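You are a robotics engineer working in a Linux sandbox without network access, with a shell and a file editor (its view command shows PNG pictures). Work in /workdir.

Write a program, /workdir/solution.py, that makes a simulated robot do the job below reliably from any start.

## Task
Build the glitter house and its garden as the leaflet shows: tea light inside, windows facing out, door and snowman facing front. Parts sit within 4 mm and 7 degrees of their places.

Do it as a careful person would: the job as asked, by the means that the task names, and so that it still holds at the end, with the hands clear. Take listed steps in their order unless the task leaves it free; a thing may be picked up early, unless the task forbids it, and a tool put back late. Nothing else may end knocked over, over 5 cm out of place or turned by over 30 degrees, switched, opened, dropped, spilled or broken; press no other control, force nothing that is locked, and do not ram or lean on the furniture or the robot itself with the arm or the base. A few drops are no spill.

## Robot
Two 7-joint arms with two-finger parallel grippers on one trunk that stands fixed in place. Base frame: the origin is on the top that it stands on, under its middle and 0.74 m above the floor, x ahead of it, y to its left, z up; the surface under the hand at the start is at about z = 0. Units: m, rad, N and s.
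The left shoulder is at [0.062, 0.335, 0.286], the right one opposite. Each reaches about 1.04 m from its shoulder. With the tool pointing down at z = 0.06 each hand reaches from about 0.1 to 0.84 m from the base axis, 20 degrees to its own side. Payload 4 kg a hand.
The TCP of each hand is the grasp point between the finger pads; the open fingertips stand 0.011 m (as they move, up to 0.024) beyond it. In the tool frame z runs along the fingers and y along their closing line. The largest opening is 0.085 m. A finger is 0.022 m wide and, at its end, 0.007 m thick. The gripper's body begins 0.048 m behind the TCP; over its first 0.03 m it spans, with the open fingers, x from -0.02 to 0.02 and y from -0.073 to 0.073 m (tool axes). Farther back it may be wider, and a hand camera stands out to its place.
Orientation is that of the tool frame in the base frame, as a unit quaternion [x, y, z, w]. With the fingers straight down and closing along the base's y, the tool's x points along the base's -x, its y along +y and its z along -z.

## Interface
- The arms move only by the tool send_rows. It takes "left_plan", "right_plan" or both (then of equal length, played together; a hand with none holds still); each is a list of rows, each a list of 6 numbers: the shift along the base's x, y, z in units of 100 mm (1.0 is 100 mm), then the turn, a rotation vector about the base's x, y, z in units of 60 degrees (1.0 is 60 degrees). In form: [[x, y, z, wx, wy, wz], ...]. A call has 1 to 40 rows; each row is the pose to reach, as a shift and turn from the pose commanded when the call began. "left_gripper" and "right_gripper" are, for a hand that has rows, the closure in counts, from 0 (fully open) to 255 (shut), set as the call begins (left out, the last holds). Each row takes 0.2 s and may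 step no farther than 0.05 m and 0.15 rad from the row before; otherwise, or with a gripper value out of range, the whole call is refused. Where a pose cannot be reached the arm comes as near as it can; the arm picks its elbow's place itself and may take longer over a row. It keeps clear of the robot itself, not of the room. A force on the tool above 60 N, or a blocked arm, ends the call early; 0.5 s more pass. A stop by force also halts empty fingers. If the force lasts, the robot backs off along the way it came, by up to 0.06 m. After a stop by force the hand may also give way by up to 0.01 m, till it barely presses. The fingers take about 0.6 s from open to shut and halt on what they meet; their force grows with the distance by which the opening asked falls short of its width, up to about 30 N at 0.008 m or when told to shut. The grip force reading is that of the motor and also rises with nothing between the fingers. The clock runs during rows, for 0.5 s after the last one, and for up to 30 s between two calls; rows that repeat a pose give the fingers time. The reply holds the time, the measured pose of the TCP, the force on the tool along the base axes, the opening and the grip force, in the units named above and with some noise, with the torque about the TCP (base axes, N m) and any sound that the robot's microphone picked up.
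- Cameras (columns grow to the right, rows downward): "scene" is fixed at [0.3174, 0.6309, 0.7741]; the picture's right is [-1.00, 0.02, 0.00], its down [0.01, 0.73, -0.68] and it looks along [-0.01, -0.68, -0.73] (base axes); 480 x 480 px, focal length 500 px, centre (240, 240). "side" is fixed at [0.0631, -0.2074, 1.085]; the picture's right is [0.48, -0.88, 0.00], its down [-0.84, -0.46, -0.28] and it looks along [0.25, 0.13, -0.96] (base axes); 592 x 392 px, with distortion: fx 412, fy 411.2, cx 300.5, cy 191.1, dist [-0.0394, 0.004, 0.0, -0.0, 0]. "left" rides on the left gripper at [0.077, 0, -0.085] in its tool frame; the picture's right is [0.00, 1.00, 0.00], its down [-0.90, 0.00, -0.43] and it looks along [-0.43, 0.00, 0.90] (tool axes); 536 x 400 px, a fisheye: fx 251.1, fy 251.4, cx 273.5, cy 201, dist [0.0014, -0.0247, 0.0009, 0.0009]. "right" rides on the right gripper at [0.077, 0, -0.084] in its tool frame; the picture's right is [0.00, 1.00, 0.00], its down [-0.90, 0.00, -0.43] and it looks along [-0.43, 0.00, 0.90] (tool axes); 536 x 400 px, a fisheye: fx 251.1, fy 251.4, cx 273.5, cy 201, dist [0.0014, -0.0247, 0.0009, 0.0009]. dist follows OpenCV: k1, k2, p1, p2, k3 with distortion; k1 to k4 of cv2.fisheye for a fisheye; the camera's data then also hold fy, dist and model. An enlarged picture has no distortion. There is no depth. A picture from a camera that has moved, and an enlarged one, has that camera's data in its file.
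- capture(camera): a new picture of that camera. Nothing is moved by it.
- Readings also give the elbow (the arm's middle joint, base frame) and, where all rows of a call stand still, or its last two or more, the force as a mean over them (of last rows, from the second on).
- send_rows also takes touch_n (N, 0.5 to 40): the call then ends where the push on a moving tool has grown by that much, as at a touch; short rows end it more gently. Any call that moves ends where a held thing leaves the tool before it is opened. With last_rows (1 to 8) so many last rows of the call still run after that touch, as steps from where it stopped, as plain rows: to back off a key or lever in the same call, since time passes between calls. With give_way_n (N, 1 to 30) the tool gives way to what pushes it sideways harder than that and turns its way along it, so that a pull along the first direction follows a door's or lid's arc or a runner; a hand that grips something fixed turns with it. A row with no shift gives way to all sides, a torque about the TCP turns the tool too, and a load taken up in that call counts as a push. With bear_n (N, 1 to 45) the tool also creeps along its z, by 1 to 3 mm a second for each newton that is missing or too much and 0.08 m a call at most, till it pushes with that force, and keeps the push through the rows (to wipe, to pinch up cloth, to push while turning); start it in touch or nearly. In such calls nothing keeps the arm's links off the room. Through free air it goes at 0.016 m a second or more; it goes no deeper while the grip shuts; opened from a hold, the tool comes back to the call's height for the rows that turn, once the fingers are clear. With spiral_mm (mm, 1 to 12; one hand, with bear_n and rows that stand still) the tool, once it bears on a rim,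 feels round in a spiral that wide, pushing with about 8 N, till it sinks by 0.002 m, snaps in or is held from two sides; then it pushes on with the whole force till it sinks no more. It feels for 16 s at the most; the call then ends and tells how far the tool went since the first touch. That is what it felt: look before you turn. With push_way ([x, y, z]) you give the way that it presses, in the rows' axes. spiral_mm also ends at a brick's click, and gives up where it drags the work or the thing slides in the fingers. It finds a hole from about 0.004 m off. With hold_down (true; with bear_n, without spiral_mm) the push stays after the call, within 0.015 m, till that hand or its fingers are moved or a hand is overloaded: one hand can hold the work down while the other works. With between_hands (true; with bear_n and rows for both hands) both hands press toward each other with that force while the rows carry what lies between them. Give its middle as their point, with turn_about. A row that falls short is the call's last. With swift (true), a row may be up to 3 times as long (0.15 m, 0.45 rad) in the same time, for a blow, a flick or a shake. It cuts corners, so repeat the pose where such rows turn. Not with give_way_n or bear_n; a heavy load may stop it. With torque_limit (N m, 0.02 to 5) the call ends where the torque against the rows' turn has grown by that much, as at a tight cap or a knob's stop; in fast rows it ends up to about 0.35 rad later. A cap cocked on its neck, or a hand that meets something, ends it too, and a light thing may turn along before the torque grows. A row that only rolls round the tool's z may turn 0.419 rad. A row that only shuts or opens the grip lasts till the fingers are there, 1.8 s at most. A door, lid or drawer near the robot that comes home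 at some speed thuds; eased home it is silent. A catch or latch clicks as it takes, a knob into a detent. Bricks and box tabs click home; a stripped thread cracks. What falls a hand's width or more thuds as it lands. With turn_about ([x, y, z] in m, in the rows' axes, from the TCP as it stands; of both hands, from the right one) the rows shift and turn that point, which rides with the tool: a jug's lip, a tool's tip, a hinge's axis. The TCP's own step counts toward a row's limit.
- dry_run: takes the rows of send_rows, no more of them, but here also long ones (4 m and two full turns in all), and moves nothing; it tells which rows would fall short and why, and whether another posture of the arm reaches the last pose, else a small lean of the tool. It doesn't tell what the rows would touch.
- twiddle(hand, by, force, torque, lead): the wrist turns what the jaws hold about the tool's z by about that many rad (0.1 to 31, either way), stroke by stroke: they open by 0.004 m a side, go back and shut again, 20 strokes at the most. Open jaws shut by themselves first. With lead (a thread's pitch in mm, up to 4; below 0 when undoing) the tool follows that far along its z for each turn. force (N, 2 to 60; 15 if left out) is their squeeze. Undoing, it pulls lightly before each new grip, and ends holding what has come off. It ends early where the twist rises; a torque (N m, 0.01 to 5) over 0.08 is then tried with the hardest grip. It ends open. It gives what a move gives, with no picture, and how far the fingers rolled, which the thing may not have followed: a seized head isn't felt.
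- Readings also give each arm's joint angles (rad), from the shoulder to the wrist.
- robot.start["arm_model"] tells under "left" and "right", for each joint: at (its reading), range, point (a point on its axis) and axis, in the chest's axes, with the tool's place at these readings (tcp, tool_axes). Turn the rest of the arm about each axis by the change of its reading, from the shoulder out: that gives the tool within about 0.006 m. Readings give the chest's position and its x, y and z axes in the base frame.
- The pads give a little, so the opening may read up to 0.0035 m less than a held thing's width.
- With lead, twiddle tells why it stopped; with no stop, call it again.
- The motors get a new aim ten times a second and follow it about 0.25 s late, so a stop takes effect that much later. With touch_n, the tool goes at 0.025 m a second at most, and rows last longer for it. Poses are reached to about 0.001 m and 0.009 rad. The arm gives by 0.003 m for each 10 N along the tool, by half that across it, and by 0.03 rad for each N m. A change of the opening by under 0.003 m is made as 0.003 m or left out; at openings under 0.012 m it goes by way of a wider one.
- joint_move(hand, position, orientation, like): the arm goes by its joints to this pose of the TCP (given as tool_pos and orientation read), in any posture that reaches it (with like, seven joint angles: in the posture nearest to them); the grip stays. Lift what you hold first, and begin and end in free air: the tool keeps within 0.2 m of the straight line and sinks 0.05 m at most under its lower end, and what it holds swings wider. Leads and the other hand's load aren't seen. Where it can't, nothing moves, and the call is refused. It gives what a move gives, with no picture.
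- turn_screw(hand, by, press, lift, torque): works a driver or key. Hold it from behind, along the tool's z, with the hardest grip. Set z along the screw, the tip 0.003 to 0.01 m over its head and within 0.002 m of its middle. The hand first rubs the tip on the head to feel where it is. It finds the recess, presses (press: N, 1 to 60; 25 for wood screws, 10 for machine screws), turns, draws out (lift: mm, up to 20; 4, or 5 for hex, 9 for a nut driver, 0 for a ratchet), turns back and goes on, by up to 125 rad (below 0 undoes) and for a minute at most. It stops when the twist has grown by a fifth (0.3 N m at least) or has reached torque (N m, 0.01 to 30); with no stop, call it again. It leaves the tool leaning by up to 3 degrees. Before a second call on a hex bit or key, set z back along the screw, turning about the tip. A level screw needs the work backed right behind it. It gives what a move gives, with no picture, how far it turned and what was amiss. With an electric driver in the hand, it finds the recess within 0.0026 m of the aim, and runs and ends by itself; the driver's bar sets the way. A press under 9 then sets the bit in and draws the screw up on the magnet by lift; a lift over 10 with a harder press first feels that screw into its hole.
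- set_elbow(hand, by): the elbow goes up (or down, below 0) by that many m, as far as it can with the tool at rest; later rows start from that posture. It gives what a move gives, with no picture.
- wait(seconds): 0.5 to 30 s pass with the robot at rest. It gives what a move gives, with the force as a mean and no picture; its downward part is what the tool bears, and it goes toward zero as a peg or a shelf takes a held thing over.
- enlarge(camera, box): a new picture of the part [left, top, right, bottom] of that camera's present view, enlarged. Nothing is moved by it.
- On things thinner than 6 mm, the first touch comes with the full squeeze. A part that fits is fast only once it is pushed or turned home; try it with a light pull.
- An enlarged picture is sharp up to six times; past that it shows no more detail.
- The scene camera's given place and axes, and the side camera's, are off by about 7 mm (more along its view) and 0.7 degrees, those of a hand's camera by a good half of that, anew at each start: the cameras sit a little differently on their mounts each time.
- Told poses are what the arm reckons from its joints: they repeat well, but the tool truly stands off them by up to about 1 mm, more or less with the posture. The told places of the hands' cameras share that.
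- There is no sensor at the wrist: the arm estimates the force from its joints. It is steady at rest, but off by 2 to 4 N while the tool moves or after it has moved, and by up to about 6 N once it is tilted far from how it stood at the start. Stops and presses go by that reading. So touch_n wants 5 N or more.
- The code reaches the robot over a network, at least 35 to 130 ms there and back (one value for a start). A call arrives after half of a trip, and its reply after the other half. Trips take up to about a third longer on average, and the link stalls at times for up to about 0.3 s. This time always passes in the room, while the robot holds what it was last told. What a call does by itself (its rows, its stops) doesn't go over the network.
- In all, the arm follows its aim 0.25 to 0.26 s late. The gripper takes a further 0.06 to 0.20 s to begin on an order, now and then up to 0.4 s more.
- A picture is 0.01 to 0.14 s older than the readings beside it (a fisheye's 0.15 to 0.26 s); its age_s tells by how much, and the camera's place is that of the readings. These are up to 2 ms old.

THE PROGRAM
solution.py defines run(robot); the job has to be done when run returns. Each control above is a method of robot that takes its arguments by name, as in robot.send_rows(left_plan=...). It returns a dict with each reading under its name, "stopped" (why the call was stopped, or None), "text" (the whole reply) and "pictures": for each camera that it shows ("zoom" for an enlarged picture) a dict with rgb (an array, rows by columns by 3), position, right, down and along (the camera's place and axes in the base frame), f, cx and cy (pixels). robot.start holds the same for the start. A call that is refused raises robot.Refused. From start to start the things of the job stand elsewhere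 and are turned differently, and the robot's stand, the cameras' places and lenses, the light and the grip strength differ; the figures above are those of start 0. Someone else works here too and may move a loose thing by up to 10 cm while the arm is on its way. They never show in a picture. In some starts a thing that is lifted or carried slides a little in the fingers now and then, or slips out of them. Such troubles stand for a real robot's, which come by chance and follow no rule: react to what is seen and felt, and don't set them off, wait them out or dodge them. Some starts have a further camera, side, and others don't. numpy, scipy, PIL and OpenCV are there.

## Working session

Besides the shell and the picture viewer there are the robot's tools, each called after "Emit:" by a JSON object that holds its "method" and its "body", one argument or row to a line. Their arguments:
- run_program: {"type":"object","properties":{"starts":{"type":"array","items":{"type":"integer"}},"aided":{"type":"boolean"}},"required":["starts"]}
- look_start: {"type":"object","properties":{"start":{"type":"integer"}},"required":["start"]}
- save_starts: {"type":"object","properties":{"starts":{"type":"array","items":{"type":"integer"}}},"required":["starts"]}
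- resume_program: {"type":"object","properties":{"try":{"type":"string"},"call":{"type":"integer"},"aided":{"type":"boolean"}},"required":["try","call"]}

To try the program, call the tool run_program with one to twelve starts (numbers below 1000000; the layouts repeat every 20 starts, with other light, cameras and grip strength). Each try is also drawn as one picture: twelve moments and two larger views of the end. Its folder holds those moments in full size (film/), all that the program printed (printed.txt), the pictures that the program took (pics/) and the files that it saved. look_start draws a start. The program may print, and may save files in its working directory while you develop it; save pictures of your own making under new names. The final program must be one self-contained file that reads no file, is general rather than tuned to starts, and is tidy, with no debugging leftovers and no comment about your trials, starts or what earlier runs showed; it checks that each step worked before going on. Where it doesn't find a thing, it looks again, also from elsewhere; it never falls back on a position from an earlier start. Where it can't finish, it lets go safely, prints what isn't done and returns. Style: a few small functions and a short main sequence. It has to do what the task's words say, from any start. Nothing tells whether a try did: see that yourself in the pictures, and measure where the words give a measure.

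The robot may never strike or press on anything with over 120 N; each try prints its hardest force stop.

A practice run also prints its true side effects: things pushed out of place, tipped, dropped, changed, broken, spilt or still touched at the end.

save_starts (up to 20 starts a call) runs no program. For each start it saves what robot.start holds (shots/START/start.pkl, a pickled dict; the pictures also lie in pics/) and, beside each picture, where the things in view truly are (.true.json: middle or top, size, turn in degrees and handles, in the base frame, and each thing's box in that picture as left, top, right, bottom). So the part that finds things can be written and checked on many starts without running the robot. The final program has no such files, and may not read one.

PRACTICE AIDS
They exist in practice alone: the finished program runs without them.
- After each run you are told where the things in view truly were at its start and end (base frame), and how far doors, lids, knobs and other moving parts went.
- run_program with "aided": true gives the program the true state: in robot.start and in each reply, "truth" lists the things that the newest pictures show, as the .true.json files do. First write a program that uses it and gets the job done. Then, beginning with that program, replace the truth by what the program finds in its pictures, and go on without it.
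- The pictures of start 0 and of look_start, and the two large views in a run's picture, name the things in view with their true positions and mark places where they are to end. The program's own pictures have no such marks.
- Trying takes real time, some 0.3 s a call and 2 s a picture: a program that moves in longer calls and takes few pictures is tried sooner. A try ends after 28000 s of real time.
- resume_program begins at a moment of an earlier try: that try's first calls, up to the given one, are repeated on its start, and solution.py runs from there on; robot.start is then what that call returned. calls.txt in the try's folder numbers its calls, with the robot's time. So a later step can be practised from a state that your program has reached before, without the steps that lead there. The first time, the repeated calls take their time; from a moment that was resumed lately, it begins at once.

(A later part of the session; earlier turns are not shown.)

```bash
cd /workdir; cat src/f_finding.py src/g_planning.py
```

```text
# ---------------------------------------------------------------- looking for things

TOUR = [(450, 400, 330, 270, 0), (330, 0, 250, 230, 0), (220, 30, 250, 140, 10), (330, 130, 250, 50, 0),
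        (190, 200, 300, 35, 30), (330, 470, 300, 110, 0), (240, 330, 320, 190, 15)]
TABLE_TOP = (0, -620), (620, 620)
WOBBLE = np.array([1, 1, 1, 0.2, 0.2, 0.2])  # how far a camera may be off its told pose


class Cell:
    """The two arms, and the things that they have found."""

    def __init__(self, robot):
        self.arms = [Arm(robot, "left"), Arm(robot, "right")]
        self.table = Thing("table", Shape([(UNKNOWN, box((-50, 800), (-900, 900), (-20, 0)))]))
        self.base = Thing("base", base_shape())
        self.racks = [Thing("wall rack", rack_shape(WALL_SLOTS)), Thing("tree rack", rack_shape(TREE_SLOTS))]
        for rack in self.racks:
            rack.faint = True
        self.parts = kit(self.base, *self.racks)
        self.scene, self.lost = [], None

    def other(self, arm):
        return self.arms[arm is self.arms[0]]

    def load(self, arm):
        return next((part for part in self.parts if part.carrier is arm), None)

    def obstacles(self, arm, *but):
        other = self.other(arm)
        return [t for t in self.scene if t.carrier is not arm and t not in but] + trunk() + other.parts() * (other not in but)

    def hand(self, arm, gap=None):
        load = self.load(arm)
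        return Hand(arm, gap or arm.gap, self.obstacles(arm), load and (load.shape, load.local))

    def rise(self, arm):
        """Takes a hand up out of a tight place, as far as the arm goes."""
        hand = self.hand(arm)
        goal = next(hand.ways_out(shifted(arm.T, 5 * UP)), shifted(arm.T, UP * (CRUISE - hand.lowest(arm.T))))
        arm.follow(arm.line(arm.T, goal, 20))

    def travel(self, arm, goal, gap=None):
        """Takes a hand to a pose if there is a clear way, and tells whether there was."""
        if gap and gap > arm.gap + 5 and self.hand(arm, gap).clearance(arm.T, 10) < 10:
            self.rise(arm)
        route = next((r for r in itertools.islice(self.hand(arm, gap).routes(arm.T, goal), 8) if arm.reaches(r)), None)
        if route:
            arm.go(route, gap)
        return bool(route)

    def park(self, *arms):
        """Takes free hands home, the higher one first."""
        def away(arm):
            return self.load(arm) is None and norm(arm.T - arm.home) > 3

        arms = sorted(filter(away, arms), key=lambda arm: -arm.T[2, 3])
        for arm in arms:
            self.travel(arm, arm.home)
        for arm in arms:
            if away(arm) and not self.travel(arm, arm.home):
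                self.rise(arm)
            if away(arm) or norm(arm.elbow - arm.raised_elbow(arm.home)) > 70:
                arm.reset_posture()

    def view(self, arm, point, radius):
        return View(arm.picture(point, radius), arm, [p for a in self.arms for p in a.parts()] + trunk())

    def tour(self):
        """Wide views of the whole table."""
        views = []
        for arm in self.arms:
            self.park(self.other(arm))
            for x, y, z, yaw, pitch in TOUR * (self.load(arm) is None):
                if self.travel(arm, tool_pose(x, y * arm.sign, z, yaw * arm.sign, pitch), OPEN):
                    views.append(self.view(arm, moved(arm.camera(), np.array([0, -100, 300])), 400))
        return views

    def face(self, thing, arms, unlike=(), hidden_by=(), axis=None, headroom=0):
        """Takes a free hand to where its camera sees most of a thing, and returns its arm.

        It looks from another side than the cameras at the poses unlike, if it can along a level axis,
        and so that its own fingers leave some headroom over the thing in view.
        """
        middle, options = thing.middle(), []
        screens = [t for t in self.scene if t.name != thing.name and t.carrier not in self.arms] + [thing, *hidden_by, *trunk()]
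        for azimuth, slope, farther in itertools.product(range(0, 360, 20), (20, 38, 52, 63), (0, 100)):
            toward = pose(yaw=azimuth, pitch=slope)[:3, 2]
            eye = middle + toward * (230 + farther + thing.shape.radius)
            seen = np.mean(in_sight(thing, eye, screens, 150)[2])
            amiss = farther / 5 + sum(max(0, 75 - angle(toward, unit(T[:3, 3] - middle))) for T in unlike)
            if axis is not None:
                amiss += (min(angle(unit(toward[:2]), way * unit(axis[:2])) for way in (1, -1)) / 11) ** 2
            for arm, aside in itertools.product([a for a in arms if self.load(a) is None], (0, -25, 25)):
                T = tool_pose(*eye, azimuth + 180 + aside, slope - 33 + headroom * slope / 500) @ frame(-arm.mount[:3, 3])
                way = norm((arm.waypoint(T)[0] - arm.waypoint(arm.T)[0]) / (50, 50, 50, 15, 15, 15))
                awkward = arm.effort(T) + abs(aside) / 3 + abs(slope - 42) / 4
                options.append((-40 * np.log(seen + 0.005) + amiss + way + awkward, (arm, T)))

        def crowding(option):
            arm, T = option
            if Hand(arm, OPEN, [*self.obstacles(arm), *hidden_by]).clearance(T, 25) < 25:
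                return np.inf
            links = arm.links(T, arm.raised_elbow(T))
            return 2 * (15 - min((links.distance(t.shape, t.T, 15) for t in hidden_by), default=15))

        for arm, T in itertools.islice(best_first(options, crowding), 40):
            self.park(self.other(arm))
            if self.travel(arm, T, OPEN):
                return arm
        raise Trouble(f"no place to see the {thing.name} from")

    def look_at(self, thing, margin, unlike=()):
        return self.view(self.face(thing, self.arms, [view.T for view in unlike]), thing.middle(), thing.shape.radius + margin)

    def check(self, thing, views):
        """Fits a thing, and what it sits on, to views; it has to be about where it was thought to be."""
        carrier = [(thing.carrier, (2, 2, 0.5, 0, 0, 1))] if isinstance(thing.carrier, Thing) else []
        free = carrier + [(thing, np.multiply(thing.freedom, 0.15 if carrier else 0.3))]
        if track(views, free, self.scene, [([view], WOBBLE) for view in views[1:]]):
            raise Lost(thing)

    def spot(self, thing, views, region=TABLE_TOP, ruled_out=(), kind=Evidence):
        """Puts a thing where it fits the views best, and tells how well its colours agree."""
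        self.scene += [t for t in (thing, *self.parts) if (t is thing or t.rides_on(thing)) and t not in self.scene]
        evidence = kind(thing, views, self.scene, ruled_out)
        thing.T = search(thing, evidence, *region)[0]
        return evidence.agreement(thing.T)

    def with_riders(self, thing):
        """What to fit so that a thing moves as one with all that sits in it."""
        return [(t, np.zeros(6)) for t in self.scene if t.carrier is thing] + [(thing, thing.freedom)]

    def fit_closely(self, thing, views, kind):
        """Fits a thing to views of it from near its present place, and tells whether its edges and colours are there."""
        place, cameras, fits = thing.middle()[:2], [view.local for view in views], []
        for T in [thing.T, *distinct(search(thing, kind(thing, views, self.scene), place - 14, place + 14), thing.shape)[:3]]:
            thing.T = T
            edges = max(fit(views, self.with_riders(thing), self.scene, (5, 2.5, 1.2, 0.6), [([v], WOBBLE) for v in views]))
            fits.append((edges, colour_fit(thing, views, self.scene), thing.T))
            for view, camera in zip(views, cameras):
                view.local = camera
        edges, colours, thing.T = max(fits, key=lambda found: found[0] + found[1] / 3)
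        shown, whole = (sum(len(visible_edges(view, thing, scene, 800)[0]) for view in views) for scene in (self.scene, [thing]))
        doubt = 0.35 * (1 - shown / (whole + 1)) * (kind is KeenEvidence)  # a shadow can pass for a half hidden thing
        return edges > 0.66 + doubt and colours > 0.15

    def examine(self, thing, kind=Evidence):
        """Tells whether a thing is about where it was spotted, by a close look from two sides."""
        spotted, views = thing.T, []
        for _ in range(2):
            views.append(self.look_at(thing, 22, views))
            found = self.fit_closely(thing, views, kind)
            if not found:
                thing.T = spotted
        return found

    def find(self, thing, views, region=TABLE_TOP):
        """Looks closely at the likeliest places in the views till the thing is found."""
        ruled_out, kind = [], KeenEvidence if thing.rests else Evidence
        for _ in range(3):
            self.spot(thing, views, region, ruled_out, kind)
            if self.examine(thing, kind):
                thing.settle()
                return True
            ruled_out.append(thing.middle())
        return False

    def find_again(self, thing):
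        """Looks for a thing in what it sat in, round its last place, and then all over the table."""
        for arm in filter(self.load, self.arms):
            self.travel(arm, arm.home)
        if isinstance(thing.carrier, Thing):
            self.find_again(thing.carrier)
            if self.examine(thing):
                return thing.settle()
        self.lost, last, near = thing, thing.T, (thing.middle()[:2] - 140, thing.middle()[:2] + 140)
        thing.put(last)
        first = self.look_at(thing, 140)
        if not self.find(thing, [first, self.look_at(thing, 140, [first])], near) and not self.find(thing, self.tour()):
            thing.put(last)
            raise Trouble(f"the {thing.name} is nowhere to be seen")
        self.lost = None

    def calibrate(self, views):
        """Finds the base, and by it each camera's white and how it is truly turned on the hand."""
        groups = [(arm, [view for view in views if view.arm is arm]) for arm in self.arms]
        cameras = [(own, (0, 0, 0, 0.5, 0.5, 0.5)) for _, own in groups]
        self.spot(self.base, views)
        for windows in ((12, 8, 4, 2), (2, 1, 0.6)):
            share, = refine(views, [(self.base, (20, 20, 0, 0, 0, 5))], self.scene, windows, cameras)
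        if share < 0.5:
            return False
        for arm, own in groups:
            balance_white(arm, own, self.base)
            arm.correction = inv(own[0].told) @ own[0].local
        return True

    def mark(self, thing, views, region=TABLE_TOP):
        """Notes roughly where a thing stands that is only to be kept clear of."""
        if self.spot(thing, views, region) < 0.25:
            self.scene.remove(thing)
        else:
            refine(views, [(thing, (30, 40, 0, 0, 0, 12))], self.scene, (40, 20, 10, 5))

    def find_base(self):
        """Tours the table till the base is found, and returns the views."""
        for _ in range(2):
            views, self.scene = self.tour(), []
            for arm in self.arms:
                balance_white(arm, [view for view in views if view.arm is arm])
            leaflet, tray = Thing("leaflet", leaflet_shape()), Thing("tray", tray_shape())
            self.mark(leaflet, views)
            if self.calibrate(views):
                self.mark(tray, views, ((0, -850), (620, 850)))
                tray.shape = Shape([(UNKNOWN, box((-141, 141), (-123, 123), (0, 70)))], 10)
                wall = pose(max(self.base.T[0, 3] + 350, leaflet.T[0, 3] + 228))
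                self.scene.append(Thing("room wall", Shape([(CREAM, box((0, 50), (-900, 900), (0, 700)))]), wall))
                return views
        raise Trouble("the base is nowhere to be seen")

    def survey(self):
        for arm in self.arms:
            arm.locate_camera()
            arm.glide(shifted(arm.T, UP * (330 - arm.T[2, 3])), 46)
            arm.reset_posture()
        views = self.find_base()
        for rack in reversed(self.racks):
            if self.spot(rack, views) < 0.12:
                self.find_again(rack)
            refine(views, self.with_riders(rack), self.scene, (8, 4, 2, 1))
        loose = sorted((part for part in self.parts if part.carrier is None), key=lambda part: -part.shape.radius)
        for part in loose:
            self.spot(part, views)
        for part in loose:
            if not self.examine(part):
                self.find_again(part)


# ---------------------------------------------------------------- choosing grips

PLAY, LIFT, MEETING_HEIGHT = 12.0, 22.0, 290.0
Plan = namedtuple("Plan", "arm grip support seat giver", defaults=[None])


def hand_pose(plan, height=0):
    """The pose of the hand that holds the part at a height over the plan's seat."""
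    return plan.support.T @ pose(z=height) @ plan.seat @ plan.grip.T


def hover_height(plan, part, obstacles):
    """The least height over the seat from which on the part and the hand are clear of everything."""
    hand = Hand(plan.arm, plan.grip.width, obstacles, (part.shape, inv(plan.grip.T)))
    clear = [hand.clearance(hand_pose(plan, height), 5) >= 5 for height in range(8, 160, 3)]
    return next((8 + 3 * k for k in range(len(clear)) if all(clear[k:k + 10])), 160)


class Planner:
    """Finds the arm, grip and seat for a part that leave the most room and strain the least."""

    def __init__(self, cell, part, setbacks):
        self.cell, self.part, self.setbacks, self.rooms = cell, part, setbacks, {}
        self.holder = part.carrier if part.carrier in cell.arms else None
        self.obstacles = {arm: cell.obstacles(arm, part, self.holder) for arm in cell.arms}

    def tightness(self, arm, width, T):
        """A cost for the want of room round a grip at the pose T: open, and shut on the way straight up."""
        key = arm, width, *np.round(T[:3] * (50, 50, 50, 1)).flat
        if key not in self.rooms:
            least, shut = Hand(arm, width + PLAY, self.obstacles[arm]).clearance(T, 8), Hand(arm, width, self.obstacles[arm])
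            for rise in range(0, 60, 12):
                least = shut.clearance(shifted(T, rise * UP), least) if least > 1 else 0
            self.rooms[key] = least
        return 60 / self.rooms[key] - 60 / 8 if self.rooms[key] > 1 else np.inf

    def tight_at_start(self, plan):
        if self.holder:
            return 0
        fouls = hand_shape(plan.grip.width + 4).distance(self.part.shape, inv(plan.grip.T), 0) < -0.5
        return np.inf if fouls else self.tightness(plan.arm, plan.grip.width, self.part.T @ plan.grip.T)

    def tight_at_end(self, plan):
        return self.tightness(plan.arm, plan.grip.width, hand_pose(plan))

    def takes(self, grips):
        """The ways to take the part as it is now, as cost, arm and grip."""
        if self.holder:
            return [(0, self.holder, Grip(inv(self.part.local), self.holder.width, 0))]
        whims = np.random.default_rng(self.setbacks).uniform(0, 10 * self.setbacks, len(grips))  # lets a failed grip give way
        grips = [grip._replace(T=self.part.level() @ grip.T, cost=grip.cost + whim) for grip, whim in zip(grips, whims)]
        return [(grip.cost + arm.effort(self.part.T @ grip.T), arm, grip) for arm in self.cell.arms for grip in grips]

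    def plans(self, takes, support, seats):
        plans = [(cost + 4 * k * (len(seats) < 5), Plan(arm, grip, support, seat))
                 for cost, arm, grip in takes if cost < np.inf for k, seat in enumerate(seats)]
        return [(cost + plan.arm.effort(hand_pose(plan)), plan) for cost, plan in plans]

    def workable(self, plan):
        """Whether the arm has a clear way to the part, on to the seat and out again."""
        arm, grip, part, obstacles = plan.arm, plan.grip, self.part, self.obstacles[plan.arm]
        rest, seat = plan.giver.seat if plan.giver else part.T, plan.support.T @ plan.seat
        hover, loaded = hover_height(plan, part, obstacles), Hand(arm, grip.width, obstacles, (part.shape, inv(grip.T)))
        start, over, low, goal = rest @ grip.T, *(hand_pose(plan, height) for height in (hover + BACK_OFF, hover, 0))

        def empty(place):
            return Hand(arm, grip.width + PLAY, obstacles + [Thing(part.name, part.shape, place)])

        there = [] if arm is self.holder else empty(rest).approach(start)
        down = there is not None and loaded.passes(arm.line(over, low, 15), 3)
        across = down and next(loaded.routes(shifted(start, LIFT * UP), over), None)
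        out = across and list(itertools.islice(empty(seat).ways_out(goal), 1))
        return out and arm.reaches(there + [start] + across + [goal] + out)

    def best(self, grips, support, seats, *penalties):
        ranked = best_first(self.plans(self.takes(grips), support, seats), self.tight_at_start, self.tight_at_end, *penalties)
        return next(filter(self.workable, itertools.islice(ranked, 20)), None)

    def direct(self):
        return self.best(self.part.grips, self.part.support, self.part.seats)

    def dead_end(self, plan):
        """A cost that bars a stopover from which the part cannot go straight to its seat."""
        key = plan.seat.tobytes()
        if key not in self.rooms:
            onward = copy.copy(self)
            onward.part, onward.holder = copy.copy(self.part), None
            onward.part.put(plan.support.T @ plan.seat)
            self.rooms[key] = 0 if onward.direct() else np.inf
        return self.rooms[key]

    def by_stopover(self):
        grips = self.part.grips + self.part.spare_grips
        return next(filter(None, (self.best(grips, *stopover, self.dead_end) for stopover in self.cell.stopovers(self.part))), None)

    def meetings(self, give, take):
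        """Pairs of a cost and the taker's plan, for poses in which one hand can hold the part out to the other."""
        a, b = give.grip.T, take.grip.T
        giving, taking = (hand_shape(round(plan.grip.width + PLAY)) for plan in (give, take))
        between = [inv(a) @ b @ pose(z=-back) for back in (0, 20, 40)]
        gaps = (min(giving.distance(taking, T, 6), taking.distance(giving, inv(T), 6)) for T in between)
        if angle(a[:3, 2], b[:3, 2]) < 55 or any(gap < 6 for gap in gaps):
            return []
        up, left = -unit(a[:3, 2] + b[:3, 2]), unit(b[:3, 2] - a[:3, 2]) * give.arm.sign
        upright = frame((0, 0, 0), np.array([np.cross(left, up), left, up])) @ frame(-(a[:3, 3] + b[:3, 3]) / 2)
        seats = [pose(x, y, MEETING_HEIGHT, yaw, pitch) @ upright
                 for x, y, yaw, pitch in itertools.product((260, 380), (-120, 0, 120), (0, -30, 30), (0, -30))]
        costs = [give.arm.effort(seat @ a) + take.arm.effort(seat @ b) for seat in seats]
        return [(costs[k], take._replace(giver=give._replace(seat=seats[k]))) for k in np.argsort(costs)[:2]]

    def handed_over(self):
        part, pairs = self.part, []
        gives = [(cost, Plan(arm, grip, self.cell.table, None)) for cost, arm, grip in self.takes(part.spare_grips + part.grips)]
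        for arm in self.cell.arms:
            own = list(itertools.islice(best_first([(c, p) for c, p in gives if p.arm is not arm], self.tight_at_start), 8))
            seated = self.plans([(grip.cost, arm, grip) for grip in part.grips * bool(own)], part.support, part.seats)
            for k, take in enumerate(itertools.islice(best_first(seated, self.tight_at_end), 12)):
                for j, give in enumerate(own):
                    ends = 2 * j + k + self.tight_at_start(give) + self.tight_at_end(take) + give.arm.effort(part.T @ give.grip.T)
                    pairs += [(cost + ends, plan) for cost, plan in self.meetings(give, take)]
        return next((p for p in itertools.islice(best_first(pairs), 20) if self.workable(p.giver) and self.workable(p)), None)

    def into_the_open(self):
        part = self.part
        if part.carrier:
            return None
        grips, seats = part.grips + part.spare_grips + chance_pinches(part), self.cell.laid_out(part, part.T)
        elsewhere = [seat for seat in seats if norm(moved(seat, part.shape.middle) - part.middle()) > 60]
        return self.best(grips, self.cell.table, seats, self.dead_end) or self.best(grips, self.cell.table, elsewhere)

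    def choose(self):
        """Straight to the seat if that can be done; else to where it can be gripped anew, by way of the other hand, or to more room.

        A hold that has failed once is given up for a new one.
        """
        ways = [self.direct, self.by_stopover][::-1 if self.holder and self.setbacks else 1] + [self.handed_over, self.into_the_open]
        return next(filter(None, (way() for way in ways)), None)
```

```bash
cd /workdir; cat src/h_building.py; grep -c . /tmp/fb.txt; grep "NO PLAN" /tmp/fb.txt
```

```text
# ---------------------------------------------------------------- building

DITHER = [(0, 0), (0, 1), (0, -1), (1.2, 0), (-1.2, 0)]  # where to try in turn while a part catches on the rim of its slot


class Builder(Cell):
    """Takes the parts to their seats."""

    def free_spots(self, part):
        """Three roomy places on the table, well apart."""
        others, chosen = [t for t in self.scene + trunk() if t is not part], []

        def cost(spot):
            room = min(t.shape.distance(part.shape, inv(t.T) @ pose(*spot, 20), 90) for t in others)
            return 0.2 * abs(spot[0] - 220) + 0.08 * abs(spot[1]) - room

        for spot in sorted(itertools.product(range(130, 500, 30), range(-480, 481, 40)), key=cost):
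            if all(norm(np.subtract(spot, other)) > 110 for other in chosen):
                chosen.append(spot)
        return chosen[:3]

    def laid_out(self, part, attitude):
        """Poses on free places of the table, in an attitude that is turned all round."""
        turns = np.array([pose(yaw=yaw) @ attitude for yaw in range(0, 360, 30)])[:, :3, :3]
        return [T for spot in self.free_spots(part) for T in set_down(part.shape, turns, np.tile(spot, (len(turns), 1)), [])]

    def stopovers(self, part):
        """Supports, and seats on them, from which a part can be gripped anew."""
        if part.rack:
            return [(part.rack, part.rack_slots)]
        attitudes = [pose(roll=tilt) @ pose(yaw=90) @ inv(part.level()) for tilt, _ in part.rests[:1 + part.rolls]]
        return [(self.table, self.laid_out(part, attitude)) for attitude in attitudes]

    def carry(self, arm, goal, gap=None):
        if not self.travel(arm, goal, gap):
            raise Trouble("there is no clear way")

    def pick(self, part, plan):
        """Takes a part from where it rests, or from the other hand."""
        arm, grip, giver = plan.arm, plan.grip, plan.giver and plan.giver.arm
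        way = self.hand(arm, grip.width + PLAY).retreat(part.T @ grip.T)
        self.carry(arm, shifted(part.T @ grip.T, way * BACK_OFF), grip.width + PLAY)
        self.check(part, [self.view(a, part.middle(), part.shape.radius + 25) for a in (arm, giver) if a])
        goal = (part.T if giver else part.straightened()) @ grip.T @ pose(z=grip.dip)
        arm.glide(shifted(goal, way * (BACK_OFF - 15)), 46)
        arm.glide(goal, 10)
        arm.width = grip.width
        if not arm.holds(part) or abs(arm.gap - grip.width) > 1.6 + 0.13 * grip.width:
            self.let_go(arm)
            raise Lost(part)
        part.put(arm.T @ inv(grip.T @ pose(z=grip.dip)), arm)
        if giver:
            self.let_go(giver)
            self.park(giver)
        arm.glide(shifted(arm.T, LIFT * UP), 6)

    def let_go(self, arm):
        arm.fingers(arm.width + PLAY)
        arm.glide(shifted(arm.T, self.hand(arm).retreat(arm.T) * BACK_OFF))

    def lay_down(self, arm):
        """Puts what a hand holds on a free place of the table, by touch."""
        part = self.load(arm)
        self.carry(arm, shifted(arm.T, np.r_[self.free_spots(part)[0], part.shape.radius + 40] - part.middle()))
        arm.follow(arm.line(arm.T, shifted(arm.T, -UP * self.hand(arm).lowest(arm.T)), 4), touch_n=8)
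        part.put(part.T)
        self.let_go(arm)

    def put_away(self, arm):
        if self.load(arm):
            self.lay_down(arm)
        self.park(arm)

    def measure(self, part, plan):
        """Fits the part, and what it is to sit on, to what both hands see."""
        focus = (part.middle() + moved(plan.support.T @ plan.seat, part.shape.middle) + part.T[:3, 3]) / 3
        radius = 0.8 * (part.shape.radius + norm(part.middle() - focus) + 30)
        views = [self.view(arm, focus, radius) for arm in (plan.arm, self.other(plan.arm))]
        free = [(t, (0.5, 0.5, 0.5, 2, 2, 0.5) if t.carrier else (2, 2, 1, 0.1, 0.1, 1))
                for t in (plan.support.carrier, plan.support) if t not in (None, self.table)]
        closing = np.round(np.abs(plan.grip.T[:3, 1]))
        free.append((part, np.r_[4 - 4 * closing, 5 * closing] if part.carrier is plan.arm and plan.grip.width < 5 else part.freedom))
        missed = track(views, free, self.scene, [(views[:1], WOBBLE), (views[1:], WOBBLE * 1.5)])
        if missed:
            raise Lost(missed)

    def aim(self, part, plan, height):
        """Holds the part over its seat, by eye. Returns the plan with the grip as it truly is."""
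        arm = plan.arm
        for _ in range(3):
            self.measure(part, plan)
            spin = yaw_of(plan.grip.T @ part.local) * (part.rolls and plan.support is self.table)
            plan = plan._replace(grip=plan.grip._replace(T=inv(part.local)), seat=plan.seat @ pose(yaw=spin))
            goal, end = hand_pose(plan, height), hand_pose(plan)
            room = Hand(arm, arm.gap, self.obstacles(arm, self.other(arm))).clearance(end, 0)
            if turn_between(arm.T, goal) > 20 or arm.strain(end) > 1.1 or room < -1:
                raise Trouble("it has shifted too far in the hand")
            if norm(moved(goal @ part.local, part.shape.outline) - moved(part.T, part.shape.outline), axis=1).max() < 3:
                break
            arm.glide(goal, 6)
        return plan

    def lower(self, part, plan, height, way):
        """Takes the part from a height over its seat down a way, given as offsets from the seat, and tries again where it catches."""
        arm = plan.arm
        for aside in DITHER:
            plan = self.aim(part, plan, height)
            seat = plan.seat @ pose(*aside)
            place, hold = plan.support.T @ frame(seat[:3, 3]), frame((0, 0, 0), seat[:3, :3]) @ plan.grip.T
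            stations = [arm.T, *(place @ step @ hold for step in (pose(z=height), *way))]
            arm.follow([T for a, b in zip(stations, stations[1:]) for T in arm.line(a, b, 4)], touch_n=15)
            if not arm.holds(part):
                raise Lost(part)
            self.measure(part, plan)
            if (inv(plan.support.T) @ part.T - plan.seat - way[-1])[2, 3] < 2.3:
                return
            arm.glide(stations[1], 6)
        raise Trouble("it catches on its way in")

    def place(self, part, plan):
        arm = plan.arm
        plan = plan._replace(grip=plan.grip._replace(T=inv(part.local)))
        hover = hover_height(plan, part, self.obstacles(arm))
        self.carry(arm, hand_pose(plan, hover + BACK_OFF))
        if plan.support is not self.table:
            board = plan.support.carrier or plan.support
            self.check(board, [self.view(arm, hand_pose(plan)[:3, 3], 120)])
        high = arm.T
        try:
            arm.glide(hand_pose(plan, hover + SAG), 15)
            hands = [Thing("hand", hand_shape(round(arm.gap)), hand_pose(plan, height)) for height in (0, hover)]
            watcher = self.face(Thing(part.name, part.shape, plan.support.T @ plan.seat), [self.other(arm)],
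                                part.watched_from[-1:], hands + arm.parts()[1:], arm.T[:3, 1], hover)
            part.watched_from.append(watcher.camera())
            heights = [hover, *(h for h in part.pauses if h < hover - 10)]
            for height, target in zip(heights, heights[1:]):
                self.lower(part, plan, height, [pose(z=target)])
            way_in = {part.support: part.way_in, part.rack: circling(RACK_TOP - RACK_SLOT_FLOOR)}.get(plan.support, [])
            self.lower(part, plan, heights[-1], way_in + [pose(z=-0.3)])
        except Trouble:
            arm.follow(arm.line(arm.T, shifted(arm.T, UP * (high - arm.T)[2, 3]), 6))
            raise
        part.put(part.T)
        self.let_go(arm)
        self.measure(part, plan)
        part.settle()

    def move(self, part, setbacks):
        """Takes a part to its seat, or a step toward that."""
        self.park(*self.arms)
        rest, = set_down(part.shape, part.T[None, :3, :3], part.middle()[None, :2], self.scene)
        if part.carrier is None and 0 < (rest - part.T)[2, 3] < 2:  # it cannot truly lie under the surface
            part.T = rest
        plan = Planner(self, part, setbacks).choose()
        if not plan:
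            self.lost = part
            raise Trouble("there is no way to handle it")
        if plan.giver:
            if part.carrier is not plan.giver.arm:
                self.pick(part, plan.giver)
            self.carry(plan.giver.arm, hand_pose(plan.giver))
        if part.carrier is not plan.arm:
            self.pick(part, plan)
        self.place(part, plan)

    def install(self, part):
        """Brings a part to its seat, and tries again where a step fails. Returns False if that has upset an earlier part."""
        setbacks = inspected = unseen = 0
        for _ in range(12):
            try:
                if part.carrier in self.arms and not part.carrier.holds(part):
                    part.put(shifted(part.T, UP * (20 - part.middle()[2])))
                    self.lost = part
                unseen = unseen + 1 if self.lost is part and part.carrier in self.arms else 0
                if unseen > 2:
                    self.lay_down(part.carrier)
                if self.lost and self.lost.carrier not in self.arms:
                    self.find_again(self.lost)
                self.lost = None
                if part.carrier is part.support:
                    return True
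                if setbacks >= inspected + 1 and part.carrier not in self.arms:
                    inspected = setbacks
                    self.inspect()
                if any(earlier.carrier is not earlier.support for earlier in self.parts[:self.parts.index(part)]):
                    for arm in self.arms:
                        self.put_away(arm)
                    return False
                self.move(part, int(setbacks))
            except Lost as missing:
                self.lost = missing.args[0]
                setbacks += 0.5
            except Trouble as trouble:
                print(f"{part.name}: {trouble}")
                setbacks += 1
        raise Stuck(f"the {part.name} does not get to its place")

    def inspect(self):
        """Looks at what is built from three sides, and closely at what seems amiss. Tells whether the model is complete."""
        views = []
        for _ in range(3):
            views.append(self.look_at(self.base, 0, views))
        if track(views, [(self.base, self.base.freedom)], self.scene, [([view], WOBBLE) for view in views[1:]]):
            self.find_again(self.base)
            return False
        for part in [part for part in self.parts if part.carrier is part.support]:
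            seat = part.local
            if sum(len(visible_edges(view, part, self.scene, 500)[0]) for view in views) > 60:
                if track(views, [(part, part.freedom)], self.scene) or not part.settle():
                    part.put(part.support.T @ seat)
                    if not self.examine(part) or not part.settle():
                        self.find_again(part)
        return all(part.carrier is part.support for part in self.parts)

    def build(self):
        """Installs the parts in the leaflet's order, and goes back to any that has been upset."""
        for _ in range(6):
            if all(map(self.install, self.parts)) and self.inspect():
                return
        raise Stuck("the parts do not stay in their places")


def run(robot):
    builder = Builder(robot)
    try:
        builder.survey()
        builder.build()
    except (Trouble, Stuck) as trouble:
        missing = [part.name for part in builder.parts if part.carrier is not part.support or part is builder.lost]
        print(f"Stopped, as {trouble}. Not in place: {', '.join(missing)}.")
    for arm in builder.arms:
        try:
            builder.put_away(arm)
        except Trouble as trouble:
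            print(f"The {arm.side} hand is not clear, as {trouble}.")
97
    NO PLAN left wall 25 [220. 480.   2.]
    NO PLAN left teal tree half 45 [220. 440.   2.]
    NO PLAN left wall 24 [220. 480.   2.]
    NO PLAN left teal tree half 37 [220. 480.   2.]
```

```bash
cd /workdir; cat dev/fakeall.sh; cut -c1-110 /tmp/fb.txt | head -80; ps aux | grep fake | head
```

```text
export OMP_NUM_THREADS=1 OPENBLAS_NUM_THREADS=1
python3 dev/fake.py ${1:-0 1 2 3 4 5 6 7 8 9} > /tmp/a.txt 2>&1 &
python3 dev/fake.py ${2:-10 11 12 13 14 15 16 17 18 19} > /tmp/b.txt 2>&1; wait; cat /tmp/a.txt /tmp/b.txt
0 tour 
  flat door wall -90 [190.  40.   6.]
    door wall:Hl l0/0 r5.6/8.0 s0.35/0.44 h20 t4
  flat left wall -90 [220. 480.   2.]
    NO PLAN left wall 25 [220. 480.   2.]
left wall: there is no way to handle it
   STUCK no plan
  flat left teal tree half -90 [220. 440.   2.]
    NO PLAN left teal tree half 45 [220. 440.   2.]
left teal tree half: there is no way to handle it
   STUCK no plan
  flat street lamp -90 [130. 160.  10.]
    street lamp:Hl l0/0 r7.3/4.3 s0.32/0.45 h20 t10
  flat left fence -90 [190.  40.   2.]
    left fence:Hl l0/15 r3.5/5.8 s0.54/0.65 h20 t25
   clock 273 cpu 172
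1 tour 
  flat door wall 0 [ 130. -120.   60.]
    door wall:r l15/15 r8.0/8.0 s0.71/0.76 h20 t4
  flat left wall 0 [220. 480.  36.]
    left wall:l l15/15 r8.0/5.1 s0.93/0.45 h86 t1
  flat left teal tree half 0 [220. 480.  51.]
    left teal tr:l l15/15 r8.0/1.5 s0.82/0.49 h107 t0
  flat street lamp 0 [220. 480.  47.]
    street lamp:l l15/15 r8.0/3.2 s0.75/0.66 h20 t2
  flat left fence 0 [340. 480.  24.]
   clock 342 cpu 55
2 tour 
  flat door wall 0 [130. 480.  60.]
    door wall:l l30/30 r8.0/8.0 s0.67/0.74 h20 t1
  flat left wall 0 [130. 120.  36.]
    left wall:l l15/15 r8.0/5.1 s0.75/0.45 h86 t1
  flat left teal tree half 0 [130. 120.  51.]
  flat street lamp 0 [ 130. -200.   47.]
  flat left fence 0 [130. 480.  24.]
    left fence:l*wall rack l30/30 r8.0/8.0 s0.71/0.44 h17 t1
   clock 410 cpu 43
3 tour 
  flat door wall 0 [220. 480.  60.]
    door wall:l l30/30 r8.0/8.0 s0.51/0.76 h20 t0
  flat left wall 0 [220. 480.  36.]
    left wall:l l15/15 r8.0/5.1 s0.83/0.53 h86 t1
  flat left teal tree half 0 [220. 480.  51.]
  flat street lamp 0 [130. 480.  47.]
    street lamp:l l30/30 r8.0/5.7 s0.70/0.80 h20 t1
  flat left fence 0 [ 130. -120.   24.]
   clock 339 cpu 30
10 tour 
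  flat door wall 90 [220. 480.   6.]
    door wall:Hr l0/30 r8.0/8.0 s0.99/0.69 h20 t2
  flat left wall 90 [220. 480.   2.]
    NO PLAN left wall 24 [220. 480.   2.]
left wall: there is no way to handle it
   STUCK no plan
  flat left teal tree half 90 [220. 480.   2.]
    NO PLAN left teal tree half 37 [220. 480.   2.]
left teal tree half: there is no way to handle it
   STUCK no plan
  flat street lamp 90 [160.   0.  10.]
    street lamp:Hr l0/0 r7.3/4.3 s0.41/0.53 h20 t16
  flat left fence 90 [130.  80.   2.]
    left fence:Hl l0/0 r3.5/5.8 s0.49/0.72 h20 t29
   clock 297 cpu 185
11 tour 
  flat door wall -90 [190.   0.   6.]
    door wall:Hl l0/0 r5.6/8.0 s0.51/0.35 h20 t8
  flat left wall -90 [190.   0.   2.]
    left wall:Hr l0/0 r4.5/8.0 s0.48/0.51 h86 t4
  flat left teal tree half -90 [190.   0.   2.]
    left teal tr:Hr l0/0 r2.4/2.6 s0.41/0.67 h107 t3
  flat street lamp -90 [190.  40.  10.]
    street lamp:Hr l0/0 r7.3/4.3 s0.60/0.40 h20 t7
  flat left fence -90 [130. 120.   2.]
    left fence:Hl l0/0 r3.5/5.8 s0.54/0.97 h20 t5
   clock 500 cpu 73
12 tour 
  flat door wall 0 [160.   0.  60.]
  flat left wall 0 [ 130. -200.   36.]
  flat left teal tree half 0 [ 130. -200.   51.]
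  flat street lamp 0 [ 130. -200.   47.]
agent     6698  0.0  0.0   4320  2676 ?        S    02:59   0:00 grep fake
```

```bash
cd /workdir; cat dev/fake.py; cat dev/hook_flip.py
```

```text
# kinematic stand-in for the robot, to test the planning on all layouts
from kit_truth import *
import time
ARG=sys.argv[1:]
def true_pose(s,name,shape):
    t=[t for t in truth(s) if t['name']==name][0]; c=np.array(t['centre'])*1000; mid=shape.middle.copy()
    if 'head' in name: mid[:2]=0
    if t['tilt']==0: return S.pose(*c,t['yaw'])@S.pose(*-mid)
    rng=np.random.default_rng(s+int(os.environ.get('SEED',0)))
    R=S.pose(yaw=t['yaw'],roll=t['tilt']) if 'roof' in name else S.pose(yaw=t['yaw']+180*(s in (17,5))+(0 if 'SEED' not in os.environ else rng.uniform(-12,12)),roll=t['tilt'])@S.pose(yaw=rng.uniform(-60,60)+180)
    return R,c
import os
class FA(S.Arm):
    clock=0
    def follow(self,poses,gap=None,**o):
        prev=self.T
        for T in poses:
            assert S.norm(T[:3,3]-prev[:3,3])<50 and S.turn_between(T,prev)<8.59; prev=T
        FA.clock+=0.2*len(poses)+0.8
        self.T=poses[-1]; self.elbow=self.raised_elbow(self.T)
        if gap is not None: self.gap=gap
    def reaches(self,poses): return True
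    def holds(self,part): self.gap=self.width; return True
    def reset_posture(self): self.T=self.home; self.elbow=self.raised_elbow(self.T)
class FB(S.Builder):
    def view(self,arm,*a): FA.clock+=2; return S.Thing("",None,arm.camera())
    def check(self,*a): pass
    def find_again(self,t): self.lost=None; raise S.Stuck('no plan')
    def measure(self,*a): FA.clock+=4
_choose=S.Planner.choose
def choose(self):
        part=self.part; t0=time.time(); p=_choose(self)
        if not p:
            print('    NO PLAN',part.name,round(time.time()-t0),part.middle().round())
            if 'WHY' in os.environ:
                rows=[]
                for c,arm,g in self.takes(part.grips+part.spare_grips):
                    T=part.T@g.T; h=S.Hand(arm,g.width+S.PLAY,[]); low=h.lowest(T)
                    if low>0 and arm.strain(T)<1.1: rows.append((min((round(S.Hand(arm,g.width+S.PLAY,[t]).clearance(T,8),1),t.name) for t in self.obstacles[arm]),round(low),arm.side,round(arm.strain(T),2),arm.waypoint(T)[0][3:].round(),round(self.tightness(arm,g.width,T),1)))
                for r in sorted(rows,key=lambda r:-r[0][0])[:8]: print('     ',*r)
            return p
        ob=self.obstacles[p.arm]; g=p.giver or p
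        a,b=part.T@g.grip.T,S.hand_pose(p)
        r=[S.Hand(q.arm,q.grip.width+S.PLAY,self.obstacles[q.arm]).clearance(T,8) for q,T in ((g,a),(p,b))]
        txt=f"{part.name[:12]}:{'H' if p.giver else ''}{p.arm.side[0]}{'*'+p.support.name if p.support is not part.support else ''} l{S.angle(a[:3,2],-S.UP):.0f}/{S.angle(b[:3,2],-S.UP):.0f} r{r[0]:.1f}/{r[1]:.1f} s{g.arm.strain(a):.2f}/{p.arm.strain(b):.2f} h{S.hover_height(p,part,ob)} t{time.time()-t0:.0f}"
        if S.hover_height(p,part,ob)>120: txt+=str([(t.name,round(S.Hand(p.arm,p.grip.width,[t],(part.shape,S.inv(p.grip.T))).clearance(S.hand_pose(p,140),5))) for t in ob if S.Hand(p.arm,p.grip.width,[t],(part.shape,S.inv(p.grip.T))).clearance(S.hand_pose(p,140),5)<5])+str(p.arm.waypoint(b)[0].round())
        if 'ALL' in os.environ or min(r)<2.5 or '*' in txt or ':H' in txt or 'l0/0' not in txt or time.time()-t0>8: print('   ',txt,flush=True)
        return p
S.Planner.choose=choose
if 'DEAD' in os.environ:
    _de=S.Planner.dead_end; _wk=S.Planner.workable
    def de(self,plan):
        new=plan.seat.tobytes() not in self.rooms; r=_de(self,plan)
        if new: print('      dead',r,plan.seat[:3,3].round(),plan.seat[:3,2].round(1))
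        return r
    S.Planner.dead_end=de
    def wk(self,plan):
        r=_wk(self,plan); print('        workable',bool(r),plan.arm.side,plan.arm.waypoint(self.part.T@plan.grip.T)[0].round(),plan.arm.waypoint(S.hand_pose(plan))[0].round()); return r
    S.Planner.workable=wk
_travel=S.Cell.travel
def travel(self,arm,goal,gap=None):
    r=_travel(self,arm,goal,gap)
    if not r and 'TRAV' in os.environ:
        h=self.hand(arm,gap); print('      no way',arm.side,arm.waypoint(arm.T)[0].round(),arm.waypoint(goal)[0].round(),len(list(h.ways_out(arm.T))),len(list(h.ways_out(goal))),round(arm.strain(goal),2),self.other(arm).T[:3,3].round())
    return r
S.Cell.travel=travel
LF={1:(452,-10),2:(488,26),4:(487,9),5:(489,17),6:(491,6),9:(499,-96),10:(497,14),12:(498,-8),14:(451,-67),18:(448,148),19:(398,-12),16:(401,148)}
TR={1:(280,-686),9:(324,-736),14:(284,-735),16:(232,-535),18:(280,-535),19:(222,-634),15:(334,-586),13:(281,-641)}
S.Arm=FA; S.fit=S.refine=lambda *a,**k:[1]
for s in map(int,ARG):
    class R: start=pickle.load(open(f'/workdir/shots/{s}/start.pkl','rb'))
    b=FB(R); tn={t.name:t for t in true_things(s)}; FA.clock=0; t0=time.time()
    b.base.T=tn['snowy base'].T; b.racks[0].T=tn['left rack'].T; b.racks[1].T=tn['right rack'].T
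    lf=S.Thing('leaflet',S.leaflet_shape(),S.pose(*LF.get(s,(max(b.base.T[0,3]+125,[t for t in true_things(s) if t.name=='door wall'][0].T[0,3]+122),b.base.T[1,3]+15,-90))[:2],0,-90))
    b.scene=[b.base,*b.racks,lf,S.Thing('room wall',S.Shape([(S.CREAM,S.box((0,50),(-900,900),(0,700)))]),S.pose(max(b.base.T[0,3]+350,lf.T[0,3]+228)))]
    b.scene.append(S.Thing('tray',S.Shape([(S.UNKNOWN,S.box((-141,141),(-123,123),(0,70)))],10),S.pose(*TR.get(s,(lf.T[0,3]-160,round((b.racks[1].T[1,3]+315)/50)*50-636)),0,-90)))
    for p in b.parts:
        if p.carrier is None:
            T=true_pose(s,{'tea light':'battery tea light','roof':'house roof'}.get(p.name,p.name),p.shape)
            p.T=S.set_down(p.shape,T[0][None,:3,:3],T[1][None,:2],b.scene)[0] if isinstance(T,tuple) else T
    b.scene+=b.parts
    for a in b.arms: a.reset_posture()
    ONLY=os.environ.get('ONLY')
    print(s,'tour',len(b.tour()) if not ONLY else '')
    try:
        for p in b.parts:
            if p.carrier is None and not ONLY: b.look_at(p,22,[b.look_at(p,22)])
        for p in b.parts:
            if 'FLAT' in os.environ and any(k in p.name for k in os.environ['FLAT'].split(',')):
                rng=np.random.default_rng(s+int(os.environ.get('SEED',0))); tilt,roll=p.rests[rng.integers(len(p.rests))]
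                R=S.pose(yaw=rng.uniform(0,360),roll=tilt)@S.pose(yaw=rng.uniform(-1,1)*roll*('roof' not in p.name)+90*rng.integers(4)*('lamp' in p.name))
                spots=b.free_spots(p); p.put(S.set_down(p.shape,R[None,:3,:3],np.array([spots[rng.integers(3)]],float),b.scene)[0]); print('  flat',p.name,tilt,p.middle().round())
            if ONLY and not any(k in p.name for k in ONLY.split(',')): p.put(p.support.T@p.seats[0],p.support); continue
            try: b.install(p)
            except S.Stuck as e: print('   STUCK',e); p.put(p.support.T@p.seats[0],p.support)
    except (S.Trouble,S.Stuck) as e: print('   TROUBLE',e)
    print('   clock',round(FA.clock),'cpu',round(time.time()-t0),flush=True)


# ---- development hook: lays a gable flat, drags it, and tips it up against the rack
def by_truth(b, wall, arm):
    b.view(arm, wall.middle(), 250)
    q = [q for q in STATE['truth'] if q['name'] == wall.name][0]; c = np.array(q['centre']) * 1000
    if q['tilt'] > 87: wall.put(pose(c[0], c[1], round(c[2]) - 0.5, q['yaw'], roll=90) @ frame(-wall.shape.middle))
    elif q['tilt'] < 10: wall.put(pose(*c, q['yaw'], roll=-q['tilt']) @ frame(-wall.shape.middle))
    return q

def drag(b, arm, wall, goal, force):
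    starts = [wall.T @ pose(0, 1.5, 50, roll=90) @ pose(z=-fingertip(72), yaw=y) for y in (0, 180)]
    D = goal @ inv(wall.T); start = min(starts, key=lambda T: max(arm.strain(T), arm.strain(D @ T))); before = wall.T
    b.carry(arm, shifted(start, 60 * UP), 72); arm.glide(shifted(start, UP), 12)
    why = arm.follow([start] * 3 + arm.line(start, D @ start, 6), bear_n=force)
    arm.follow(arm.line(arm.T, shifted(arm.T, 100 * UP), 15)); by_truth(b, wall, arm)
    c = pose(z=50); f = lambda T: np.round(v6(inv(before @ c) @ T @ c))[[0, 2, 4]].tolist()
    note('TRIAL drag', force, f(goal), '->', f(wall.T), why)

def _run(robot):
    b = Builder(robot); b.survey(); wall = b.parts[1]; rack = b.racks[0]
    for k, (h, v, end) in enumerate([(2.5, 2.5, 94), (1.5, 2, 93), (3.5, 3, 95)]):
        b.park(*b.arms); plan = Planner(b, wall, 0).direct(); b.pick(wall, plan); arm = plan.arm
        local = pose(yaw=-90) @ pose(0, -110); side = rack.T @ local
        goal = side @ pose(0, -50, 2, roll=40) @ inv(wall.local)
        b.carry(arm, shifted(goal, 30 * UP)); arm.glide(goal); wall.put(wall.T); b.let_go(arm); b.rise(arm); by_truth(b, wall, arm)
        force = (8, 5, 14)[k]
        drag(b, arm, wall, shifted(wall.T, (30, 20, 0)), force)
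        drag(b, arm, wall, wall.T @ pose(z=50, pitch=25) @ pose(z=-50), force)
        for _ in range(2): drag(b, arm, wall, side @ pose(0, -12, 1.5, roll=90), force)
        x, y, _ = moved(inv(side) @ wall.T, 119 * UP)
        corner = [(yy, 0) for yy in np.arange(y - 6, h - 119, 5)] + [(h - 119 * np.cos(a) - 3 * np.sin(a), max(0, 119 * np.sin(a) - v)) for a in np.radians(np.linspace(0, end, 32))]
        paths = [[local @ pose(x, yy - 11, z + fingertip(1), yaw) @ DOWN for yy, z in corner] for yaw in (90, -90)]
        path = min(paths, key=lambda p: arm.strain(rack.T @ p[0]))
        b.carry(arm, shifted(rack.T @ path[0], 60 * UP), 1); b.check(rack, [b.view(arm, side[:3, 3], 150)]); door = lambda: np.array([q for q in STATE['truth'] if q['name'] == 'door wall'][0]['centre']) * 1000; d0 = door()
        path = [rack.T @ T for T in path]; arm.glide(path[0], 10); why = arm.follow(path)
        arm.follow(arm.line(arm.T, shifted(arm.T, 60 * UP), 6)); b.rise(arm); q = by_truth(b, wall, arm)
        note('TRIAL flip', (h, v, end), why, 'tilt', q['tilt'], np.round(moved(inv(side), np.array(q['centre']) * 1000)), 'rack moved', door() - d0)
        if q['tilt'] > 10: return
```

```bash
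cd /workdir; cat dev/build.py; export OMP_NUM_THREADS=1; (cd dev; python3 build.py); FLAT="left wall" ONLY="left wall" WHY=1 DEAD=1 timeout 500 python3 dev/fake.py 0 2>&1 | cut -c1-200 | tail -40
```

```text
import glob,sys
src=''.join(open(f).read() for f in sorted(glob.glob('/workdir/src/*.py')))
open('/workdir/dev/sol.py','w').write(src)
extra=''.join(open(f).read() for f in sys.argv[2:])
if len(sys.argv)>1: open('/workdir/solution.py','w').write(src+extra)
0 tour 
  flat left wall 0 [190.  40.  36.]
        workable True left [190.  40.  64.   0.   0.  97.] [407.  -9.  71.   0.   0. 171.]
   clock 64 cpu 5
```

```bash
cd /workdir; export OMP_NUM_THREADS=1; FLAT="left wall" ONLY="left wall" SEED=1 WHY=1 DEAD=1 timeout 500 python3 dev/fake.py 0 2>&1 | cut -c1-200 | tail -40;  FLAT="left wall" ONLY="left wall" SEED=2 WHY=1 DEAD=1 timeout 500 python3 dev/fake.py 0 2>&1 | cut -c1-200 | tail -10
```

```text
0 tour 
  flat left wall -90 [220. 480.   2.]
    NO PLAN left wall 23 [220. 480.   2.]
left wall: there is no way to handle it
   STUCK no plan
   clock 0 cpu 25
0 tour 
  flat left wall 0 [ 130. -120.   36.]
        workable True left [ 130. -120.   64.    0.    0.  107.] [407.  -9.  71.   0.   0. 171.]
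   clock 65 cpu 5
```

```bash
cd /workdir; python3 dev/dstat.py 039 | cut -c1-170 | head -100; cat dev/fails.py dev/snap.py
```

```text
200 160 door wall t89 H g27.6 H g27.3 H g27.3 drop t102 NONE t102 NONE t101 NONE FAIL
200 947 right fence t89 H g45.9 drop t2 base g0.0 t110 H g45.9 wall g2.7 base g2.7 DONE
203 211 back wall t131 table g2.8 t96 NONE t96 NONE t96 NONE FAIL
203 770 right teal tree half t89 H g26.0 drop t84 table g0.0 t80 table g36.0 H g26.0 DONE
205 130 back wall t99 H g0.0 t99 H g0.0 t100 H g0.0 t89 H g0.0 H t90 NONE t90 NONE t90 H g0.0 t90 H g0.0 t90 H g0.0 t90 H g0.0 FAIL
205 540 right wall t90 table g0.0 table g60.1 H g60.1 DONE
207 252 left wall t90 table g60.0 drop t89 H g60.0 DONE
207 656 left teal tree half t74 table g48.1 table g0.0 t90 H g26.1 DONE
207 830 right teal tree half ? ? ? FAIL
207 1172 snowman body t0 base g41.5 t101 table g48.7 base g29.6 table g29.3 base g29.6 drop t102 base g29.6 DONE
207 1612 right fence t90 NONE t90 NONE t90 NONE FAIL
208 124 back wall t89 H g0.0 H t90 H g0.0 H t89 H g0.0 t90 NONE t90 NONE t90 NONE FAIL
208 518 right wall t89 table g72.1 table g0.0 t89 table g71.7 H g59.8 DONE
208 1005 left fence t0 base g2.8 drop t28 base g0.0 ? ? ? FAIL
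211 127 back wall t2 base g2.7 DONE
212 926 right fence t131 NONE ? t85 table g0.0 ? FAIL
215 231 right wall t81 table g72.1 H g0.0 t89 H g0.0 t89 H g0.0 t90 H g59.9 DONE
215 974 left fence ? t129 table g0.0 t22 base g0.0 ? ? FAIL
219 98 tea light t0 base g36.7 drop t13 base g37.3 DONE
219 210 back wall t89 H g4.9 H g0.0 H t90 H g0.0 H g0.0 H g0.0 H g0.0 t90 H g0.0 H g0.0 H g0.0 H FAIL
219 733 right wall t90 NONE t89 NONE t89 NONE FAIL
219 1536 snowman head t50 NONE t82 table g18.4 t82 table g30.0 table g30.0 snowman DONE
{'door wall': '1/5', 'wall': '1/14', 'green tree half': '0/10', 'teal tree half': '1/11', 'street lamp': '0/5', 'snowman body': '0/7', 'fence': '4/12', 'back wall': '4/5'
from drops import *
ims=[]
for a in sys.argv[2:]:
    st,name,*n=a.split(':'); run=f'{sys.argv[1]}_start{st}'; L=snaps(run)
    ks=[k for k,d in enumerate(L) if d['free'][-1][0]==name and d['label']=='spot' and (not n or d['n']<int(n[0]))]
    s=Snap(run,ks[-1]); q=true_of(s,name); print(st,ks[-1],name,q and (np.round(np.array(q['centre'])*1000).tolist(),q['yaw'],q['tilt']))
    p=np.array(q['centre'])*1000 if q else s.by[name].middle()
    v=max(s.views,key=lambda v:v.shows(v.project(p),40)+S.unit(v.T[:3,3]-p)[2]/2)
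    im=zoom(v,[],s.scene,p,110,320); cv2.putText(im,st+' '+name,(4,16),0,0.5,(0,255,255),1); ims.append(im)
sheet(ims,4)
from draw import *
import pickle,glob,functools
class R: start=pickle.load(open('/workdir/shots/0/start.pkl','rb'))
CELL=S.Cell(R)
SHAPES={t.name:t.shape for t in [CELL.base,*CELL.racks,*CELL.parts,CELL.table]}
SHAPES.update({'leaflet':S.leaflet_shape(),'tray':S.Shape([(S.UNKNOWN,S.box((-141,141),(-123,123),(0,70)))],10),'room wall':S.Shape([(S.CREAM,S.box((0,50),(-900,900),(0,700)))])})
@functools.lru_cache(20)
def snaps(run): return pickle.load(open(glob.glob(f'/workdir/runs/{run}/snaps.pkl')[0],'rb'))
class Snap:
    def __init__(s,run,k):
        d=s.d=snaps(run)[k]; s.label=d['label']; s.views=[]; arms={h:S.Arm(R,h) for h in('left','right')}
        for q in d['views']:
            for a,(T,g,e) in zip(arms.values(),q['state']): a.T,a.gap,a.elbow=T,g,e
            v=S.View.__new__(S.View); v.raw=cv2.imdecode(q['jpg'],1); v.f,v.centre=q['f'],q['centre']
            if 'axes' in q: v.told=arms[q['side']].T; v.mount=S.inv(v.told)@q['told']@S.frame((0,0,0),q['axes']); v.local=q['T']@S.frame((0,0,0),q['axes'])@S.inv(v.mount)
            else: v.told,v.mount,v.local=q['told'],q['mount'],q['local']
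            v.size=np.array(v.raw.shape[1::-1])
            v.arm=arms[q['side']]; v.arm.white=q['white']; v.robot_parts=[p for a in arms.values() for p in a.parts()]+S.trunk(); v.state=q['state']; s.views.append(v)
        s.arms=arms; s.by={n:S.Thing(n,SHAPES[n],T) for n,T,c in d['things']}
        for p in CELL.parts:
            if p.name in s.by: s.by[p.name].rests,s.by[p.name].freedom,s.by[p.name].round=p.rests,p.freedom,p.round
        for n,T,c in d['things']:
            if c in s.by: s.by[n].put(T,s.by[c])
        s.scene=list(s.by.values()); s.free=[(s.by[n],sp) for n,sp in d['free']]; s.loose=[([s.views[i] for i in g],sp) for g,sp in d['loose']]; s.windows=d['windows']
    def refine(s): return S.refine(s.views,s.free,s.scene,s.windows,s.loose)
    def show(s,size=760,things=None,crop=None,plain=False): return [overlay(v,[] if plain else things or [t for t,_ in s.free],s.scene,size,crop=crop) for v in s.views]
def zoom(v,things,scene,point,r,size=500,gamma=0.75):
    c=v.project(np.array(point,float)); k=size/(2*r*v.scale(np.array(point)))
    M=np.array([[-k,0,size/2+k*c[0]],[0,-k,size/2+k*c[1]]]); im=cv2.warpAffine((255*(v.raw/255.)**gamma).astype(np.uint8),M,(size,size),flags=cv2.INTER_CUBIC)
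    for t in things:
        for q in S.visible_edges(v,t,scene,4000)[1]: cv2.circle(im,tuple(np.round((M@np.r_[q,1])*16).astype(int).tolist()),20,(0,255,255),-1,cv2.LINE_AA,4)
    return im
if __name__=='__main__':
    ims=[]
    for a in sys.argv[2:]:
        run,k=(sys.argv[1],a) if ':' not in a else a.split(':')
        s=Snap(run,int(k)); print(s.label,np.round(s.refine(),2)); ims+=s.show(760 if len(sys.argv)<4 else 500)
    sheet(ims,2 if len(ims)<3 else 4 if len(ims)>6 or len(ims)==4 else 3)
```

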